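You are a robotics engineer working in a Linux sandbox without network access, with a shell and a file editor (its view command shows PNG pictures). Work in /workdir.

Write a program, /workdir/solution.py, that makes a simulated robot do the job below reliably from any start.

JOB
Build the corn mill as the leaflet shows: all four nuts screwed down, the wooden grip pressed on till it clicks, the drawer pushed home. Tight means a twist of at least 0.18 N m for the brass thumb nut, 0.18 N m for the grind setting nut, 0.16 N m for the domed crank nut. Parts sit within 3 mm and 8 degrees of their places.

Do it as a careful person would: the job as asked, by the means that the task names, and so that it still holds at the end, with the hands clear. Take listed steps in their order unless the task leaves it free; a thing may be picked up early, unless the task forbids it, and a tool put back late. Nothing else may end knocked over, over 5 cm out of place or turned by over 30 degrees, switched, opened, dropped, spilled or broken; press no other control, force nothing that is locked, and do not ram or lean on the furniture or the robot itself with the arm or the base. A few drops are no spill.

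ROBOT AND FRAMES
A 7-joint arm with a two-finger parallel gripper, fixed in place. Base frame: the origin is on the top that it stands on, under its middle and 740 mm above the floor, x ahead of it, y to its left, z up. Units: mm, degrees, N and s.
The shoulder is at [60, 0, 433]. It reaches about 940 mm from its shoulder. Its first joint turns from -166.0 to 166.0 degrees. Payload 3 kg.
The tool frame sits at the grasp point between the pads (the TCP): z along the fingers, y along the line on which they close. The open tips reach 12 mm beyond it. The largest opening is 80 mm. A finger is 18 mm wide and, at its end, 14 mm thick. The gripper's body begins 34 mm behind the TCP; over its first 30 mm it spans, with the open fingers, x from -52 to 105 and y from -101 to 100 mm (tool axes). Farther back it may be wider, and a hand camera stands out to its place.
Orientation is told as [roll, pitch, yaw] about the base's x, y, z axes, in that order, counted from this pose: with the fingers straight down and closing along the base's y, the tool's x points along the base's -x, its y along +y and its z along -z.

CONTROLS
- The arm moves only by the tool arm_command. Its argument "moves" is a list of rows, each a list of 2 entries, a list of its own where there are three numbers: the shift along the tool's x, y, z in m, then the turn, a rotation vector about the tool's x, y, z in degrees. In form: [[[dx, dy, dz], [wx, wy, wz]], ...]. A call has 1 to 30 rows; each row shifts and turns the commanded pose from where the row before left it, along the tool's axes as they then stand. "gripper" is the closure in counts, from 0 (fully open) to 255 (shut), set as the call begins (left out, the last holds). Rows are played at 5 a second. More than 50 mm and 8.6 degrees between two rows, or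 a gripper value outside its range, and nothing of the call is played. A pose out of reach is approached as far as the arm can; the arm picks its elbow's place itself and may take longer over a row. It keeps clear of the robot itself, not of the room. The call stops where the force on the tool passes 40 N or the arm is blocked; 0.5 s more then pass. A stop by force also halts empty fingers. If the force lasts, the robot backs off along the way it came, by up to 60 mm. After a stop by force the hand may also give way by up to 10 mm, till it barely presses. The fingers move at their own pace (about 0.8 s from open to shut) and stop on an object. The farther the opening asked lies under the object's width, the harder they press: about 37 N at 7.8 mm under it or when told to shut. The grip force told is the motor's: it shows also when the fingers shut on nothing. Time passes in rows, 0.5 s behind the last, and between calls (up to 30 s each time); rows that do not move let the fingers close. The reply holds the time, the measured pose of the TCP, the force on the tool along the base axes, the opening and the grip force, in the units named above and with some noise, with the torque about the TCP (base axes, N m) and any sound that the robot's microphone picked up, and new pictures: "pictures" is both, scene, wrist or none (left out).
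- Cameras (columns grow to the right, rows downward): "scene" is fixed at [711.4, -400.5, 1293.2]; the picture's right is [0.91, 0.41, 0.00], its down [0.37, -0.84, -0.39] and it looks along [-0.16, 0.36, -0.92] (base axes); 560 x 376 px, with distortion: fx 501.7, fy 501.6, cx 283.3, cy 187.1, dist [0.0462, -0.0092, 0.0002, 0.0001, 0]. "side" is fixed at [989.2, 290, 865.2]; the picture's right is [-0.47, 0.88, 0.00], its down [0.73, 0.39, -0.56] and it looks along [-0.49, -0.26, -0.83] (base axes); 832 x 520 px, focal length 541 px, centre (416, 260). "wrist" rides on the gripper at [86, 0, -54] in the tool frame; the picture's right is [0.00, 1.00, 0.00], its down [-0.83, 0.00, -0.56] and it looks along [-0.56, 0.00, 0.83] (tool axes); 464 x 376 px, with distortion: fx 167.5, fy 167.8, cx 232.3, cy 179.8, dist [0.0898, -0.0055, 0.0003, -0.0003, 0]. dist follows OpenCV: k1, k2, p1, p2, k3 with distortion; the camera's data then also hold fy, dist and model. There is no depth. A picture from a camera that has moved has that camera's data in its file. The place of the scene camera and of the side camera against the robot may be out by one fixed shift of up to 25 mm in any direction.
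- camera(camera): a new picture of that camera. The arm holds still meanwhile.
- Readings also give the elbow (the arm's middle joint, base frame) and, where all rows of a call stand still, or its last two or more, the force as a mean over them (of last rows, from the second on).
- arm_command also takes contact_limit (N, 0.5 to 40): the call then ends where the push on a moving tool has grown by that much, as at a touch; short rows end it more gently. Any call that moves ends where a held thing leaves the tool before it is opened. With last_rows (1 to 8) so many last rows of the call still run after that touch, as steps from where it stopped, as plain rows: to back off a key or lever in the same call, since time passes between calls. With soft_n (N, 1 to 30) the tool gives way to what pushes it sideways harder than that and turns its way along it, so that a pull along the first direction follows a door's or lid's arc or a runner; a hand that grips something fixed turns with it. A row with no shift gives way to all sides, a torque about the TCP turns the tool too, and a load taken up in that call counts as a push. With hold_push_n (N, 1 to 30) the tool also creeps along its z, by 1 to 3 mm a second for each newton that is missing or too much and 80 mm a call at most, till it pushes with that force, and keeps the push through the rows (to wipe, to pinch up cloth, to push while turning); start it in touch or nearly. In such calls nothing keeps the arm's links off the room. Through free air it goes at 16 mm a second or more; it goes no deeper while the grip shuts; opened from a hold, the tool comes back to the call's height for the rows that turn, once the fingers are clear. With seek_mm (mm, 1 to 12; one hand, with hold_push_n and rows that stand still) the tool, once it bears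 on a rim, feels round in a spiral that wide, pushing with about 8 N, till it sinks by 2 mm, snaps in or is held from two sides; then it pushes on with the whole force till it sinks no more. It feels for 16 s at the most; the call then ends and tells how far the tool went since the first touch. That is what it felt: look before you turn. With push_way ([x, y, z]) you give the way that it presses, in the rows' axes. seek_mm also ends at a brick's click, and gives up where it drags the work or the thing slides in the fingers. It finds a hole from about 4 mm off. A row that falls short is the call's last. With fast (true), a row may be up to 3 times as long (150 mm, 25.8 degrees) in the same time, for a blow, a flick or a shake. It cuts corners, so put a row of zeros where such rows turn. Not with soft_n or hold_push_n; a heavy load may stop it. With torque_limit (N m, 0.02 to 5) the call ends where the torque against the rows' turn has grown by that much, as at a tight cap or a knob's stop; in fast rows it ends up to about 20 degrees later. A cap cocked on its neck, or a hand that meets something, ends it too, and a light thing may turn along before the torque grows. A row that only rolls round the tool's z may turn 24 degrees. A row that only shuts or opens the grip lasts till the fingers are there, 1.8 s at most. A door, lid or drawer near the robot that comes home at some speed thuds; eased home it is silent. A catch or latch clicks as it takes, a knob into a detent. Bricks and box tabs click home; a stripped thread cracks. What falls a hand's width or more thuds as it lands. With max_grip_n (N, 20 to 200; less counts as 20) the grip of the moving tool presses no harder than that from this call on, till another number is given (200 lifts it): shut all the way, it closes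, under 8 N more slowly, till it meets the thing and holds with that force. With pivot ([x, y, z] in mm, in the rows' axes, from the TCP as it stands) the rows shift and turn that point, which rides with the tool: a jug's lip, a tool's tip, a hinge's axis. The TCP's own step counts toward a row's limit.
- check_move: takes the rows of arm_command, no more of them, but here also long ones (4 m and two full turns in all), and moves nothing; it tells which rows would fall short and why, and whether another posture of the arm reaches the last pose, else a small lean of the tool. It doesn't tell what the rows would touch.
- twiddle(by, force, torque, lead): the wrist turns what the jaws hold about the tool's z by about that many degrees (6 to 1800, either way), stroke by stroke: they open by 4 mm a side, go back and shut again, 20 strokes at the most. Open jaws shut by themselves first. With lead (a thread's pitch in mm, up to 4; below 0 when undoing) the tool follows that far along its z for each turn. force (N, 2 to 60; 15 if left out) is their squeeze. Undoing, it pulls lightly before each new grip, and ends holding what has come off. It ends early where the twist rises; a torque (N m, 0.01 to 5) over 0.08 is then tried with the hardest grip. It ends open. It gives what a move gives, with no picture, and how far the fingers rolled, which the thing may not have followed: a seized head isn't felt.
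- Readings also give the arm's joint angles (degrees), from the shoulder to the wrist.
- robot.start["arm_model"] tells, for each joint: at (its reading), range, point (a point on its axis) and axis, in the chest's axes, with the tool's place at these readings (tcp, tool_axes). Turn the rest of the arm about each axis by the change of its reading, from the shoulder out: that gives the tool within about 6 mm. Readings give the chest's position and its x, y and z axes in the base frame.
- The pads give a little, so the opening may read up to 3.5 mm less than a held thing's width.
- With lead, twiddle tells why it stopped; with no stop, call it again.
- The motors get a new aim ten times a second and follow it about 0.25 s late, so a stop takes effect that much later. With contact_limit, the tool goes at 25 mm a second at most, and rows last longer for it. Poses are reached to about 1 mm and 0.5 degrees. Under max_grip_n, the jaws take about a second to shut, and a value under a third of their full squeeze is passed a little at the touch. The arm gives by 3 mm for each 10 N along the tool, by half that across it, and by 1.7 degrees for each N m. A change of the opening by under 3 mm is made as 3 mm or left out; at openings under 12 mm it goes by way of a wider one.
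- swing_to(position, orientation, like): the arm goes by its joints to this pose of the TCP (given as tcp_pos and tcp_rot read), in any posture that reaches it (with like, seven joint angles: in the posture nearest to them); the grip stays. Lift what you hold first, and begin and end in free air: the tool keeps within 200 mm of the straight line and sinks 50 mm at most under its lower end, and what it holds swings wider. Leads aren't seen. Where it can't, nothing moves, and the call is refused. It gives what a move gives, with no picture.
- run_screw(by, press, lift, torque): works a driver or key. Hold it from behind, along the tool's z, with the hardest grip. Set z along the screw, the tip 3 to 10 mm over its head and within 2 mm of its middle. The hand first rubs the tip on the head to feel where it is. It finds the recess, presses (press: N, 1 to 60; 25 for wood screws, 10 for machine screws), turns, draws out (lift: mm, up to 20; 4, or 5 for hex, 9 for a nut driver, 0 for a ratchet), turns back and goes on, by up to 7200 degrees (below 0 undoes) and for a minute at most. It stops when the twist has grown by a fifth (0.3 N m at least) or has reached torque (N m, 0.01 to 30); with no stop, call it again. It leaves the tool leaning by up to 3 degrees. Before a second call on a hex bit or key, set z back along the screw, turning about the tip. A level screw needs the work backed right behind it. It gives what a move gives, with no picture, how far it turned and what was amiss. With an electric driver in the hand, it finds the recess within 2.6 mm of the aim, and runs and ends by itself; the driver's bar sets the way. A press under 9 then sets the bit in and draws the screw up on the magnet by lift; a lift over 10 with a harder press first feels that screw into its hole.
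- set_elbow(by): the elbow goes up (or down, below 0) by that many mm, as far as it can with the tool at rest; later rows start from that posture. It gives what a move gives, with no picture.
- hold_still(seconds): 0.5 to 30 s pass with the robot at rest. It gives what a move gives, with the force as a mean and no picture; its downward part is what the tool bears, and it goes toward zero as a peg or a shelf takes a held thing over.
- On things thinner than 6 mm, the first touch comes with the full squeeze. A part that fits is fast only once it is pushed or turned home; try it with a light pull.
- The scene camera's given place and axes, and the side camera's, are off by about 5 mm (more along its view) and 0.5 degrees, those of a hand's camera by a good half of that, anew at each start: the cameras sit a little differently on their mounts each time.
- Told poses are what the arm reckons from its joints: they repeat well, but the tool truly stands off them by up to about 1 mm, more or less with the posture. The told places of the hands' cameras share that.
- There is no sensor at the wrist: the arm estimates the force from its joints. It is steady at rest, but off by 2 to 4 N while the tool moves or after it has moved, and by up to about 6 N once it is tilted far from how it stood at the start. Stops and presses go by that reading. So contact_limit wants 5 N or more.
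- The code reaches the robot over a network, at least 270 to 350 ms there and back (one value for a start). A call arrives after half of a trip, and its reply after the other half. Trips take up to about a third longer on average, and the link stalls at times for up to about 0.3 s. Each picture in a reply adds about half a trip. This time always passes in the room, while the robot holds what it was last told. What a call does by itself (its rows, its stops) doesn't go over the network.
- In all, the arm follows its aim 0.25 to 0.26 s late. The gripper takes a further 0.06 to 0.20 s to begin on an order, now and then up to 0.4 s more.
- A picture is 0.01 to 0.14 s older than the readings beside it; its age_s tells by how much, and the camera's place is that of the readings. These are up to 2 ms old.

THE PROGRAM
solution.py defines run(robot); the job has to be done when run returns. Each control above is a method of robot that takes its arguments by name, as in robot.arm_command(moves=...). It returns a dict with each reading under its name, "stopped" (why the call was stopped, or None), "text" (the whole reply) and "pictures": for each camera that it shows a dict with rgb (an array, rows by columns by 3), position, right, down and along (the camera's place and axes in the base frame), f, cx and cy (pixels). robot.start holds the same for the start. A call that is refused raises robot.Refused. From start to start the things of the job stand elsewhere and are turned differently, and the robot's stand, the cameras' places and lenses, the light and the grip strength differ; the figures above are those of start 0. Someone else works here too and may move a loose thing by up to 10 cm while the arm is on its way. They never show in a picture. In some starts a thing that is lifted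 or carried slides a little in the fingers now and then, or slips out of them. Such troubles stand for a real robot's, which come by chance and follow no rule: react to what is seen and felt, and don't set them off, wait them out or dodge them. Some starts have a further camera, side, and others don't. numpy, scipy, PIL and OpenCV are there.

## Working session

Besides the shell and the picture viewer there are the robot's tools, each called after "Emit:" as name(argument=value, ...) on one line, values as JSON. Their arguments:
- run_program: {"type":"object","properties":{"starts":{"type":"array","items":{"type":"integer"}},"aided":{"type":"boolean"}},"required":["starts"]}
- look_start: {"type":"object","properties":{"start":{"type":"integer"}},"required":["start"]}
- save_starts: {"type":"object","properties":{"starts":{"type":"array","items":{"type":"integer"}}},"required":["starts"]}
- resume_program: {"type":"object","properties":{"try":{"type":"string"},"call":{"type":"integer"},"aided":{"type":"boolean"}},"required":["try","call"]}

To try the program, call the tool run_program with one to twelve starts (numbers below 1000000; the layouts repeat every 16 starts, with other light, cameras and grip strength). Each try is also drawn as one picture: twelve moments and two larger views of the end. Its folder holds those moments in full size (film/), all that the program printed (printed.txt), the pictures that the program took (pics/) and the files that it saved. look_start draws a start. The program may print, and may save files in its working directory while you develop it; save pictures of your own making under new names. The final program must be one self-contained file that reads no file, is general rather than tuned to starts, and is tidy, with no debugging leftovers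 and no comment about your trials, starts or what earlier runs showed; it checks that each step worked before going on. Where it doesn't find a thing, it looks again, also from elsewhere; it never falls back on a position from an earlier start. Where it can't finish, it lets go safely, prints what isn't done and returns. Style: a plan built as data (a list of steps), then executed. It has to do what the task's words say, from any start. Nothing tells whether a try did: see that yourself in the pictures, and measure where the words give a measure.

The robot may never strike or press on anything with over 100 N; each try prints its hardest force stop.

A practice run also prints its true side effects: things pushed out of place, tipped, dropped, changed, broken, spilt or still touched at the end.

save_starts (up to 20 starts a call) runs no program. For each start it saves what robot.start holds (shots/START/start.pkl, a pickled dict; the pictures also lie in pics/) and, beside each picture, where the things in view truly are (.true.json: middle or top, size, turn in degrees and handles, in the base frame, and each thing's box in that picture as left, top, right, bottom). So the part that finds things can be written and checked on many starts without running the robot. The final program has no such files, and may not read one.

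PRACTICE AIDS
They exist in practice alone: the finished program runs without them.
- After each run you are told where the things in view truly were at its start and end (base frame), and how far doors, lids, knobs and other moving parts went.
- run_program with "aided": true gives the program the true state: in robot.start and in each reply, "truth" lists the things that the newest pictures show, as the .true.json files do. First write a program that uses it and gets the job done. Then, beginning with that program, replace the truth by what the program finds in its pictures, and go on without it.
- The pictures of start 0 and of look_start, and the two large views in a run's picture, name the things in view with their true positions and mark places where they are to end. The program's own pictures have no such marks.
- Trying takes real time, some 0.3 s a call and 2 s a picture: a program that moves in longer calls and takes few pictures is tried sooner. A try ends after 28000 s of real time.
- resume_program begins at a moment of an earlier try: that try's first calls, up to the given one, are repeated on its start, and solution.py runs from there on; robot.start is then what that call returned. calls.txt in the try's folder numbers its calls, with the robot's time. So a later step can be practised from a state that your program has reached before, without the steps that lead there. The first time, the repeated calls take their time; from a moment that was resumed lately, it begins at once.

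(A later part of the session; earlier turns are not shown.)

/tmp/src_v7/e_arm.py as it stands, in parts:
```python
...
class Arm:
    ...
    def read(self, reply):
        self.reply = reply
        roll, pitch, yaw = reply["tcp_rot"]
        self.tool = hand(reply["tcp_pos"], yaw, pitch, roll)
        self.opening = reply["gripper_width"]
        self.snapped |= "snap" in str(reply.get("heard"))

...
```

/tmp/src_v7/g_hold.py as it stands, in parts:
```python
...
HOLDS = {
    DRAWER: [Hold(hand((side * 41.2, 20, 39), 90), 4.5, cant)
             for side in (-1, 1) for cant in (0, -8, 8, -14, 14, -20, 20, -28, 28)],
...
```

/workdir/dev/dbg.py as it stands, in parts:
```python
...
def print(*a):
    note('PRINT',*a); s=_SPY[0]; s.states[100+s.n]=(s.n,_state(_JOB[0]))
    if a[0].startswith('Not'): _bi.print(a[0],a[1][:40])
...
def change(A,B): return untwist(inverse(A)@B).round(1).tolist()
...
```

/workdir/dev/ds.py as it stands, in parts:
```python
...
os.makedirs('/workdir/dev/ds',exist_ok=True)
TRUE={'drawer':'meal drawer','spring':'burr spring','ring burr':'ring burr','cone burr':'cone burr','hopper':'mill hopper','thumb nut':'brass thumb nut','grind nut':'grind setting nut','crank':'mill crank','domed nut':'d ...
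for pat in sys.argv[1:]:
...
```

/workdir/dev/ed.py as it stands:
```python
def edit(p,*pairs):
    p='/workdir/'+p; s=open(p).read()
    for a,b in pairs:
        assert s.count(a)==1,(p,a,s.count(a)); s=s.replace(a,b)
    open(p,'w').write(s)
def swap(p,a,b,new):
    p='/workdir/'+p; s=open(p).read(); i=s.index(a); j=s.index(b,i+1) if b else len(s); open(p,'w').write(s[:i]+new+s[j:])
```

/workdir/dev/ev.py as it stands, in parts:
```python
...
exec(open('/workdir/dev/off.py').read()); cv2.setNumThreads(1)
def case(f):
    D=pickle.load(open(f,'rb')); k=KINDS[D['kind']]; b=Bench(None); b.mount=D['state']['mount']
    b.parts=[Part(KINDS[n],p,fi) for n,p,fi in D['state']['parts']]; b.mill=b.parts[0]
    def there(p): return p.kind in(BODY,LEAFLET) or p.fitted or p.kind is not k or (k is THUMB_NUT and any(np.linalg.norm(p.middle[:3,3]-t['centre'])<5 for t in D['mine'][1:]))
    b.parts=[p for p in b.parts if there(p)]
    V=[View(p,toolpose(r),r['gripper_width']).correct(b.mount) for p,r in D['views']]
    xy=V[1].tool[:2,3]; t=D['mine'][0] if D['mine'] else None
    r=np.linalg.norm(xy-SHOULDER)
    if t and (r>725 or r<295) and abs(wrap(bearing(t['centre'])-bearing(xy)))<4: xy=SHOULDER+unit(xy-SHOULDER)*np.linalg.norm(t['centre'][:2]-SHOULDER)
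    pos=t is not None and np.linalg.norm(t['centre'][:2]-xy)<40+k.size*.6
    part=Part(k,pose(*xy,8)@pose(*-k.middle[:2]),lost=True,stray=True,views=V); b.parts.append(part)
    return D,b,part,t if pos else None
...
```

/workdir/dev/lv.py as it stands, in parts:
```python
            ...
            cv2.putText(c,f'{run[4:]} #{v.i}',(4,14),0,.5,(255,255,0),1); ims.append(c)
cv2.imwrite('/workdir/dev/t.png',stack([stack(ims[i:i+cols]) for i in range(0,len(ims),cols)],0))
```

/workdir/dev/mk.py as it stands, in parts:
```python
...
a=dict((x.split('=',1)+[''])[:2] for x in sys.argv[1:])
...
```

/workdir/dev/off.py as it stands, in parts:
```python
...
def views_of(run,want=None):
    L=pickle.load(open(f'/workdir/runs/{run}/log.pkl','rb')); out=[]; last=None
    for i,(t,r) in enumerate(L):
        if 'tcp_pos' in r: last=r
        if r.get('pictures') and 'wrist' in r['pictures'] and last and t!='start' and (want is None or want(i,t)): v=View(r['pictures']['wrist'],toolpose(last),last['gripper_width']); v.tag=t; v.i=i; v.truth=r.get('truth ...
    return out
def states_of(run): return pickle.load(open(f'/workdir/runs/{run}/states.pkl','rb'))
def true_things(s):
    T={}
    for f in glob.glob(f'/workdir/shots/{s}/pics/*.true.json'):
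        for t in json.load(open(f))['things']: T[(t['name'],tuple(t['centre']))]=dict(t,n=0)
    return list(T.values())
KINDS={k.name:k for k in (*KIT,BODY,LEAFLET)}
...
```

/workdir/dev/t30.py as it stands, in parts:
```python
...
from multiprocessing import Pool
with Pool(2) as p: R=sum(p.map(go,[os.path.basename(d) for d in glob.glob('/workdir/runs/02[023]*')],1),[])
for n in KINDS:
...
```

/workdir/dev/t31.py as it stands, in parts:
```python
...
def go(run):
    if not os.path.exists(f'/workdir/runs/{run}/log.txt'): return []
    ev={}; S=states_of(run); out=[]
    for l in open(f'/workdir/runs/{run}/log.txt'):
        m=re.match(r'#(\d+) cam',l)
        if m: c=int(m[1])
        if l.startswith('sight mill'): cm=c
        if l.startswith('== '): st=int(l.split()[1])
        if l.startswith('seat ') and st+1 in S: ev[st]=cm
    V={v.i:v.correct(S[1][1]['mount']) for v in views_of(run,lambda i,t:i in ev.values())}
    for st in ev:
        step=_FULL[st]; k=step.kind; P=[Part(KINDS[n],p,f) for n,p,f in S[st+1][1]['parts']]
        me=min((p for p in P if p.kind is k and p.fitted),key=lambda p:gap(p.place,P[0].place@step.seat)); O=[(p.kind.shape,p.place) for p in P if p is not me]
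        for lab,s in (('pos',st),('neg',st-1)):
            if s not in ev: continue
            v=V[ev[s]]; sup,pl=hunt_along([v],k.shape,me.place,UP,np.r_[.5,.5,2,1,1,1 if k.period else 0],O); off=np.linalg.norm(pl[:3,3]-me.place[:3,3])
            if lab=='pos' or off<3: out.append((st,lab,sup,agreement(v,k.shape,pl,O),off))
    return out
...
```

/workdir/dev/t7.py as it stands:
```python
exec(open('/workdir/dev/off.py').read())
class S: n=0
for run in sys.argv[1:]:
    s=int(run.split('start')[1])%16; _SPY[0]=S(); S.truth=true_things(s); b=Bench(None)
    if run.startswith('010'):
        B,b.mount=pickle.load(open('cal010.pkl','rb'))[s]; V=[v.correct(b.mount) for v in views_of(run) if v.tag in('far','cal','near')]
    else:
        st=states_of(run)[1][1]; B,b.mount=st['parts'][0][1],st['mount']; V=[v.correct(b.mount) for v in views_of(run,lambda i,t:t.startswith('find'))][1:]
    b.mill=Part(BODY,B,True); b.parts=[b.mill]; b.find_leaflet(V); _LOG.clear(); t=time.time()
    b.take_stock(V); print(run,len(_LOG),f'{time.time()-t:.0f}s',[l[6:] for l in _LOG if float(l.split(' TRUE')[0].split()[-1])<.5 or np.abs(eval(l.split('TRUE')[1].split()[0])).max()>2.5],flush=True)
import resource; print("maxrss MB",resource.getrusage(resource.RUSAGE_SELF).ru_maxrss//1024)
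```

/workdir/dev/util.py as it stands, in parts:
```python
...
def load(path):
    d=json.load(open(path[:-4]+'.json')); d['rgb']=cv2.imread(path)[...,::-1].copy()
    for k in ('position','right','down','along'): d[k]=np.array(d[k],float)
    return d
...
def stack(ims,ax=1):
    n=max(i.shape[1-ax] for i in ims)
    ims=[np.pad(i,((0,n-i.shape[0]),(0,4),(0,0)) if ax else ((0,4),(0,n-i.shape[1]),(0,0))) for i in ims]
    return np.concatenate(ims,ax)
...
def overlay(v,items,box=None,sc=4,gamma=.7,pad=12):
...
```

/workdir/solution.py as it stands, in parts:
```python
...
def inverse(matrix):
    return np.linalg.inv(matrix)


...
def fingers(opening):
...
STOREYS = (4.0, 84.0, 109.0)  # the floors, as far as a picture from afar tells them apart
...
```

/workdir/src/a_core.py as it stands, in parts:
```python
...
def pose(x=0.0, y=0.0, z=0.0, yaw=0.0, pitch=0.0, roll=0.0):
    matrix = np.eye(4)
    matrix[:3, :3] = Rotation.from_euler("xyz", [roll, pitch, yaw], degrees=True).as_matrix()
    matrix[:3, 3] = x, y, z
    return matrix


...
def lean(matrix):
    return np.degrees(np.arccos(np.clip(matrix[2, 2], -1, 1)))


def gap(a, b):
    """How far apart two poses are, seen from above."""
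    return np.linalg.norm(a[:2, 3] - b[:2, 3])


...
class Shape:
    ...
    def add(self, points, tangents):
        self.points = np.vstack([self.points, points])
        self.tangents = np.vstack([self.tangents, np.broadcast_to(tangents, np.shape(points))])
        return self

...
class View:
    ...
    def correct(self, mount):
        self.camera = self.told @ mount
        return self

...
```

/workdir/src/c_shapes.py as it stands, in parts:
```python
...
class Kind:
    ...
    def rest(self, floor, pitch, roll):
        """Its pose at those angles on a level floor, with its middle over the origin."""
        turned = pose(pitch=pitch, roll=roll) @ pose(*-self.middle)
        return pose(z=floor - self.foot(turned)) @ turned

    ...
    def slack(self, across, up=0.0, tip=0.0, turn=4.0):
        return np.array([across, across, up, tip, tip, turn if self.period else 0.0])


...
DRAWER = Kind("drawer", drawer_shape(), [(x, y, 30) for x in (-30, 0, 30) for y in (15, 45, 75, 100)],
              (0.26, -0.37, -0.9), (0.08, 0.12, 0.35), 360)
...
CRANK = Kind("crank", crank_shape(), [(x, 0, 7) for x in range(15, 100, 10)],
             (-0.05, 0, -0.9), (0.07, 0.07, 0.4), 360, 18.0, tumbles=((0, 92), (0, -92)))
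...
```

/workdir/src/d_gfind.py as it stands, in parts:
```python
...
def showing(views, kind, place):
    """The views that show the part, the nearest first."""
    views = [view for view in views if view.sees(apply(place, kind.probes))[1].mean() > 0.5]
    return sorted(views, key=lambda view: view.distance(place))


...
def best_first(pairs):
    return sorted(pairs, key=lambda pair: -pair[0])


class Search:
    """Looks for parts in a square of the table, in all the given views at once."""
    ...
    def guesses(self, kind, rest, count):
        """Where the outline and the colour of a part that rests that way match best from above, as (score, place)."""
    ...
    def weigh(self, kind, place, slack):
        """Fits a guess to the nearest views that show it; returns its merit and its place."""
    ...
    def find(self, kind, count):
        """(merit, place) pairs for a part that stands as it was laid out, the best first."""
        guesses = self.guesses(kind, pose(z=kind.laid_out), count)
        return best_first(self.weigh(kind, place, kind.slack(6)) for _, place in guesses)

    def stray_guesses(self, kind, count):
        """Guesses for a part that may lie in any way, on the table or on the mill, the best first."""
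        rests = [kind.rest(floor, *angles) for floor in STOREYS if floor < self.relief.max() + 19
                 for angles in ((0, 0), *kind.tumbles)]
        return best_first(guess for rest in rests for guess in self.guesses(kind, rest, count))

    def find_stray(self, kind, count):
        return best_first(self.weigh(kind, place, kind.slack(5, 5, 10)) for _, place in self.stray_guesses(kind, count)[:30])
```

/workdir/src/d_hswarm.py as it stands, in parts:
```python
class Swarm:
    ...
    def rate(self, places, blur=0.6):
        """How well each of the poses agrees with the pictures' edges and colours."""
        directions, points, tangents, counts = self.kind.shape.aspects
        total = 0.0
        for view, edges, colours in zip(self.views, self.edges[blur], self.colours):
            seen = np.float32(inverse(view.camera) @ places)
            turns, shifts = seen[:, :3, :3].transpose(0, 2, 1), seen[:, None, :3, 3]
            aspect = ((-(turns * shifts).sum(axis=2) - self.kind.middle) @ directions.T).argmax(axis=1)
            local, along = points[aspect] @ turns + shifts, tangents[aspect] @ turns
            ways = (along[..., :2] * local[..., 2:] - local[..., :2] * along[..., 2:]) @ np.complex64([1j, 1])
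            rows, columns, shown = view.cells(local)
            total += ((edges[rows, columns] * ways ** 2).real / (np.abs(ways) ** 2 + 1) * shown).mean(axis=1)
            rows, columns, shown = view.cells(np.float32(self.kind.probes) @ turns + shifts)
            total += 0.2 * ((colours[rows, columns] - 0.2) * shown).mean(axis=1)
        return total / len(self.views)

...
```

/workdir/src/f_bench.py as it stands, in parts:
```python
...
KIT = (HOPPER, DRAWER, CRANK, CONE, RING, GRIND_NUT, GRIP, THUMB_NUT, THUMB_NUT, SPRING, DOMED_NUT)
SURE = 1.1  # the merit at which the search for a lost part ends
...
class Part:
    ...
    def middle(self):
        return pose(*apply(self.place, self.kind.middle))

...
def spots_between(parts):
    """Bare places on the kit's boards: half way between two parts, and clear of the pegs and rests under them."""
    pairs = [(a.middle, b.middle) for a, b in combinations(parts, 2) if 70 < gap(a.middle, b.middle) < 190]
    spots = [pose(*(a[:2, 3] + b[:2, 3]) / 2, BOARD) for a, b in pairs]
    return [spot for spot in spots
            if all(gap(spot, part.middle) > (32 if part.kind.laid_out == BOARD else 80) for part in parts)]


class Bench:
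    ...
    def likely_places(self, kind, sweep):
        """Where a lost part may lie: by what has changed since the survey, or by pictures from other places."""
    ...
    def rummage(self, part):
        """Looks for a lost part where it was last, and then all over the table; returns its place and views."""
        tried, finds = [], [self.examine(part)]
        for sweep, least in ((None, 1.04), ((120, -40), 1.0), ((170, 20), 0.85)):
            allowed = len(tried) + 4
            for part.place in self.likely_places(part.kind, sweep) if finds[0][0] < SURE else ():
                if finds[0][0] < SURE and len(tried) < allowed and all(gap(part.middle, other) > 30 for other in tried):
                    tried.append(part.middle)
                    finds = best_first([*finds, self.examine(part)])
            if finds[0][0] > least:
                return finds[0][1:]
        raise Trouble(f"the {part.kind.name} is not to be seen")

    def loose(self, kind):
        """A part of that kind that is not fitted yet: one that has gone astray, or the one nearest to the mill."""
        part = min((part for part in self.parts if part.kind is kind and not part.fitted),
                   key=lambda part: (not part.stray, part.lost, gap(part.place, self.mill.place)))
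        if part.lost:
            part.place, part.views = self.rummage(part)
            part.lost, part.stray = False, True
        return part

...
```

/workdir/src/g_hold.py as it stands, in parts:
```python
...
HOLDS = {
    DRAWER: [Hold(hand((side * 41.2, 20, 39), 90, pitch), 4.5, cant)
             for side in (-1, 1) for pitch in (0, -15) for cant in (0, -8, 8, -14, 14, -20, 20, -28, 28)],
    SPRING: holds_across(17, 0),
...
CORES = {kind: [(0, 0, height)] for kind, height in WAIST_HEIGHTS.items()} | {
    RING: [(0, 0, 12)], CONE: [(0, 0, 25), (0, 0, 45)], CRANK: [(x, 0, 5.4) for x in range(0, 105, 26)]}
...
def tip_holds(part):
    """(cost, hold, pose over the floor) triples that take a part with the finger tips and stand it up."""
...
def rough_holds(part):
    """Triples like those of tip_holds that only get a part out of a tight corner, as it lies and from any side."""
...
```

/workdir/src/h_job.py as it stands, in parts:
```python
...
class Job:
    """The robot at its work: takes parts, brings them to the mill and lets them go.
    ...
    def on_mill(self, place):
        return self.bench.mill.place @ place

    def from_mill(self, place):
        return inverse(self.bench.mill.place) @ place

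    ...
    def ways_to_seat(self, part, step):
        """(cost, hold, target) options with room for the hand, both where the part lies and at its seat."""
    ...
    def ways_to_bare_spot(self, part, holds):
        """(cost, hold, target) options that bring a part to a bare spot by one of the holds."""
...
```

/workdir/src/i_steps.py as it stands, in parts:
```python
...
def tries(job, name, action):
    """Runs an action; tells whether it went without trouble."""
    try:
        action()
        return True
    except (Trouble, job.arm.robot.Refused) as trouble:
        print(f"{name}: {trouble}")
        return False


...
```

```bash
cd /workdir && python3 - <<'E'
import sys; sys.path.insert(0,'/workdir/dev')
from ed import *
edit('src/g_hold.py',(', 90, pitch), 4.5, cant)',', 90), 4.5, cant)'),(' for pitch in (0, -15) for cant',' for cant'))
edit('src/f_bench.py',('''            for part.place in self.likely_places(part.kind, sweep) if finds[0][0] < SURE else ():
''','''            for place in self.likely_places(part.kind, sweep) if finds[0][0] < SURE else ():
                part.place = place
'''))
E
cat > dev/t32.py <<'E'
exec(open('/workdir/dev/ev.py').read().split("if __name__")[0])
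R={r[0]:r for r in pickle.load(open('/workdir/dev/ev.pkl','rb'))}; seen=set()
for f,r in R.items():
    if r[1]!='ok ' or not os.path.exists(f): continue
    D,b,part,t=case(f); part.place=r[3]; part.lost=False; k=part.kind; key=(D['run'],k.name,tuple((part.middle[:3,3]/15).round()))
    if key in seen or gap(part.middle,b.mill.place)>190 and lean(part.place)<8: continue
    seen.add(key); job=Job.__new__(Job); job.bench=b; step=[s for s in _FULL if s.kind is k][0]
    st=states_of(D['run'])[min(i for i in states_of(D['run']) if i)][1]; b.spots=spots_between([Part(KINDS[n],p) for n,p,_ in st['parts'] if KINDS[n] in KIT])
    ready=lean(part.place)<(50 if k.period>=180 or gap(part.place,job.on_mill(step.seat))<12 else 8)
    n=[len(job.ways_to_seat(part,step)) if ready else 0]
    if not n[0] and k in CORES:
        n.append(len(job.ways_to_bare_spot(part,tip_holds(part))))
        if not n[1]: n.append(len(job.ways_to_bare_spot(part,rough_holds(part))))
    print(f[20:-4],job.from_mill(part.middle)[:3,3].round().astype(int),round(lean(part.place)),n,end='; ')
E
python3 dev/t32.py | tr -s ' '; cd dev; python3 t7.py 023_start304
```

```text
drawer_023_313_0062 [-223 -161 41] 19 [18]; grind_023_314_0369 [64 44 86] 179 [0, 0, 48]; ring_023_311_0309 [ 1 -1 97] 13 [0, 0, 0]; ring_023_311_0340 [ 2 -1 98] 15 [2]; thumb_023_304_0748 [155 -35 15] 176 [0, 48]; thumb_023_309_0234 [124 -59 16] 0 [10]; cone_019_1_0282 [126 -5 27] 0 [20]; cone_020_101_0110 [174 -64 34] 0 [94]; cone_023_300_0159 [184 -26 34] 0 [90]; crank_019_12_0052 [ 70 -53 93] 0 [0, 21]; crank_023_305_0735 [ 96 -93 23] 10 [4]; crank_023_305_0779 [ 110 -170 15] 92 [0, 27]; crank_023_305_0801 [246 -33 19] 93 [0, 36]; crank_023_305_0827 [187 -90 19] 93 [0, 33]; domed_019_12_0129 [-193 6 21] 43 [0, 18]; domed_022_106_0410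 [-150 -102 20] 0 [64]; drawer_019_1_0061 [ -35 -160 22] 0 [18]; drawer_023_110_0061 [ -74 -163 22] 0 [17]; drawer_023_304_0055 [-155 -109 40] 26 [15]; drawer_023_306_0055 [-250 -128 46] 21 [16]; grind_019_9_0332 [ 53 -6 129] 90 [0, 48]; grind_023_305_0403 [123 -23 7] 179 [0, 0, 9]; grind_023_305_0425 [219 -28 15] 179 [0, 48]; grind_023_305_0587 [ 324 -103 28] 90 [0, 48]; grind_023_314_0396 [205 72 14] 180 [0, 48]; grind_023_314_0418 [-229 -150 28] 90 [0, 48]; hopper_019_14_0092 [-253 -80 35] 12 [98]; hopper_023_300_0219 [-137 55 80] 34 [144]; ring_019_1_0204 [-148 -122 17] 12 [0, 48]; ring_023_309_0099 [ -99 -158 11] 0 [38]; ring_023_311_0169 [ 56 -255 25] 91 [0, 45]; ring_023_313_0555 [-141 -73 16] 10 [0, 27]; spring_019_1_0124 [ 117 -102 8] 0 [14]; spring_019_5_0097 [ 97 -125 8] 90 [0, 12]; thumb_019_14_0144 [111 -4 9] 28 [0, 0, 0]; thumb_022_212_0268 [166 -82 16] 0 [50]; thumb_023_303_0310 [ 90 -214 7] 179 [0, 48]; thumb_023_304_0815 [ 199 -118 19] 90 [0, 48]; wooden_019_12_0280 [ 47 103 14] 77 [0, 0, 0]; wooden_022_212_0615 [146 64 20] 0 [24]; wooden_023_305_1512 [342 -36 21] 76 [0, 48]; wooden_023_305_1553 [430 -1 13] 76 [0, 48]; 023_start304 11 12s ['hopper 0.39 TRUE[-0.0,-2.1,0.0] y-0', 'drawer 0.44 TRUE[2.8,-2.1,0.0] y-1', 'ring burr 0.38 TRUE[1.8,-0.2,0.0] y0', 'grind nut 0.44 TRUE[1.0,1.4,0.0]', 'wooden grip 0.39 TRUE[2.4,1.6,0.0]', 'thumb nut 0.37 TRUE[2.7,1.1,0.0]', 'spring 0.46 TRUE[1.6,0.2,0.0]', 'domed nut 0.35 TRUE[1.4,-2.3,0.0]', 'crank 0.24 TRUE[105.4,7.1,0.0] y-180']
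maxrss MB 427
```

```bash
cd /workdir && cat > /tmp/a.py <<'E'
exec(open('/workdir/dev/ev.py').read().split("def case")[0])
ims=[]
for run in ('023_start304','023_start303','020_start108','022_start210','023_start306','023_start311'):
    st=states_of(run)[1][1]; V=[v.correct(st['mount']) for v in views_of(run,lambda i,t:t.startswith('find'))][1:]
    t=[t for t in true_things(int(run[9:])%16) if t['name']=='mill crank'][0]; T=pose(*t['centre'][:2],18,t['yaw'])@pose(-51.3)
    S=Search(V,st['parts'][0][1][:2,3],500,2.,[(KINDS[n].shape,p) for n,p,_ in st['parts'][:2]])
    print(run,[(round(float(s),2),np.round(change(T,p))[[0,1,5]].astype(int).tolist(),round(float(S.weigh(CRANK,p,CRANK.slack(6))[0]),2)) for s,p in S.guesses(CRANK,pose(z=18),4)],'true',round(S.weigh(CRANK,T,CRANK.slack(6))[0],2))
    if not ims: ims=[overlay(v,[(CRANK.shape,T)],sc=3) for v in showing(V,CRANK,T)[:4]]
cv2.imwrite('/workdir/dev/t.png',stack(ims))
E
python3 /tmp/a.py | sed 's/, /,/g'
```

```text
023_start304 [(0.73,[108,-2,-179],0.24),(0.73,[-6,6,4],0.21),(0.68,[95,11,-179],0.17),(0.65,[124,-7,176],0.15)] true 0.3
023_start303 [(0.74,[2,-4,0],0.27),(0.73,[104,-5,179],0.23),(0.7,[-9,9,3],0.27),(0.68,[91,12,-179],0.26)] true 0.32
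020_start108 [(0.7,[4,-2,0],0.27),(0.67,[106,-2,-179],0.22),(0.6,[123,-7,176],0.2),(0.57,[26,-1,-3],0.22)] true 0.27
022_start210 [(0.76,[107,-2,180],0.23),(0.75,[1,1,-2],0.28),(0.66,[121,-8,175],0.17),(0.62,[25,3,-6],0.18)] true 0.28
023_start306 [(0.77,[104,-3,180],0.25),(0.76,[-1,-1,-2],0.29),(0.66,[121,-8,175],0.17),(0.62,[92,-13,167],0.19)] true 0.29
023_start311 [(0.71,[-9,9,2],0.24),(0.7,[103,-1,-179],0.25),(0.68,[1,-5,2],0.31),(0.67,[89,11,-179],0.26)] true 0.31
```

```bash
cd /workdir && cat > /tmp/a.py <<'E'
exec(open('/workdir/dev/ev.py').read().split("def case")[0])
def go(run):
    if not os.path.exists(f'/workdir/runs/{run}/log.txt'): return ''
    st=states_of(run)[1][1]; V=[v.correct(st['mount']) for v in views_of(run,lambda i,t:t.startswith('find'))][1:]
    t=[t for t in true_things(int(run[9:])%16) if t['name']=='meal drawer'][0]; T=pose(*t['centre'][:2],8,t['yaw'])@pose(0,-44.5)
    S=Search(V,st['parts'][0][1][:2,3],500,2.,[(KINDS[n].shape,p) for n,p,_ in st['parts'][:2]])
    F=S.find(DRAWER,4); ok=lambda p:np.abs(change(T,p)).max()<6
    return f"{max([m for m,p in F if ok(p)]+[0])*100:.0f}/{max([m for m,p in F if not ok(p)]+[0])*100:.0f}"
from multiprocessing import Pool
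with Pool(2) as p: print(*p.map(go,[os.path.basename(d) for d in glob.glob('/workdir/runs/02[023]*')],1))
E
python3 /tmp/a.py; for k in hopper "cone burr" "ring burr" "grind nut" "wooden grip" "thumb nut" spring "domed nut"; do echo "$k $(grep -h "^found $k" runs/02[023]*/log.txt | sed "s/found $k //" | cut -c1-4 | sort -n | head -6 | tr '\n' ' ')"; done
```

```text
58/44 46/34 51/40 52/37 58/41 48/38 50/38 50/37 57/44 49/39 57/41 52/38 46/38 50/40 55/41 44/36 59/41 51/39 58/43 49/38 53/41 45/36 53/41 42/32 45/36 46/33 54/41 48/36  42/32 53/40 47/34 47/36 59/41 55/41 49/34
hopper 0.38 0.38 0.38 0.4  0.4  0.41 
cone burr 0.52 0.53 0.56 0.58 0.59 0.59 
ring burr 0.38 0.4  0.41 0.41 0.41 0.41 
grind nut 0.44 0.48 0.49 0.49 0.5  0.51 
wooden grip 0.38 0.39 0.44 0.46 0.46 0.46 
thumb nut 0.29 0.29 0.31 0.33 0.36 0.36 
spring 0.43 0.44 0.47 0.48 0.48 0.48 
domed nut 0.31 0.31 0.32 0.32 0.32 0.33 
```

```bash
cd /workdir && python3 - <<'E'
import sys; sys.path.insert(0,'/workdir/dev')
from ed import *
edit('src/f_bench.py',('''        if part.lost:
            part.place, part.views''','''        part.lost |= kind is CRANK and not part.stray  # its two ends look alike from afar
        if part.lost:
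            part.place, part.views'''))
E
python3 dev/mk.py final; awk 'length>120{print FILENAME": "FNR": "$0}' solution.py; python3 -m pyflakes solution.py 2>&1 | head -3; cat > dev/unused.py <<'E'
import ast,re,collections
s=open('/workdir/solution.py').read(); T=ast.parse(s); W=collections.Counter(re.findall(r'[A-Za-z_]\w*',s))
N={n.name for n in ast.walk(T) if isinstance(n,(ast.FunctionDef,ast.ClassDef,ast.alias))}|{n.id for n in ast.walk(T) if isinstance(n,ast.Name)}|{n.arg for n in ast.walk(T) if isinstance(n,ast.arg)}
print([n for n in N if W[n]<2])
for f in ast.walk(T):
    if isinstance(f,ast.FunctionDef):
        st={n.id for n in ast.walk(f) if isinstance(n,ast.Name) and isinstance(n.ctx,ast.Store)}|{a.arg for a in f.args.args}; ld={n.id for n in ast.walk(f) if isinstance(n,ast.Name) and isinstance(n.ctx,ast.Load)}
        if st-ld-{'_','self'}: print(f.name,st-ld-{'_','self'})
E
python3 dev/unused.py
```

```text
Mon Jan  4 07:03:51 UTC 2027
1933 lines
solution.py: 781:         return best_first(self.weigh(kind, place, kind.slack(5, 5, 10)) for _, place in self.stray_guesses(kind, count)[:30])
solution.py: 1349:         return [(pose(x, 0, 5.4, roll=roll), 8 if roll % 180 else 13.5) for x in (50, 30, 75) for roll in range(0, 360, 90)]
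solution.py: 1400:     return max(PALM.way_out(tool, points, direction, margin), fingers(opening).way_out(tool, points, direction, margin / 3))
solution.py: 1517:             options += [(cost + strain(tool), hold, self.from_mill(tool @ inverse(hold.tool))) for tool in islice(free, 3)]
solution.py: 1526:         options = [(cost + 80 * self.misses_like(hold.grasp(part.place)), hold, target) for cost, hold, target in options]
python3.13: No module named pyflakes
['numpy', 'dict', 'next', 'getattr', 'enumerate', 'Exception']
survey {'step'}
rate {'counts'}
```

```bash
cd /workdir && python3 - <<'E'
import sys; sys.path.insert(0,'/workdir/dev')
from ed import *
swap('src/d_gfind.py','    def stray_guesses(',None,'''    def find_stray(self, kind, count):
        """(merit, place) pairs for a part that may lie in any way, on the table or on the mill."""
        floors = [floor for floor in STOREYS if floor < self.relief.max() + 19]
        rests = [kind.rest(floor, *angles) for floor in floors for angles in ((0, 0), *kind.tumbles)]
        guesses = best_first(guess for rest in rests for guess in self.guesses(kind, rest, count))
        return best_first(self.weigh(kind, place, kind.slack(5, 5, 10)) for _, place in guesses[:30])
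''')
edit('src/g_hold.py',('8 if roll % 180 else 13.5) for x in (50, 30, 75) for roll','8 if roll % 180 else 13.5)\n                for x in (50, 30, 75) for roll'),
('direction, margin), fingers(opening).way_out','direction, margin),\n               fingers(opening).way_out'))
edit('src/h_job.py',('inverse(hold.tool))) for tool in islice','inverse(hold.tool)))\n                        for tool in islice'),
('hold, target) for cost, hold, target in options]','hold, target)\n                   for cost, hold, target in options]'))
edit('src/d_hswarm.py',('tangents, counts = self','tangents, _ = self'))
edit('src/i_steps.py',('(Trouble, job.arm.robot.Refused)','(Trouble, ValueError, job.arm.robot.Refused)'))
E
python3 dev/mk.py final; awk 'length>120{print FILENAME": "FNR": "$0}' solution.py; cp -r src /tmp/src_v8
```

```text
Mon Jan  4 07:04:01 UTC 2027
1935 lines
```

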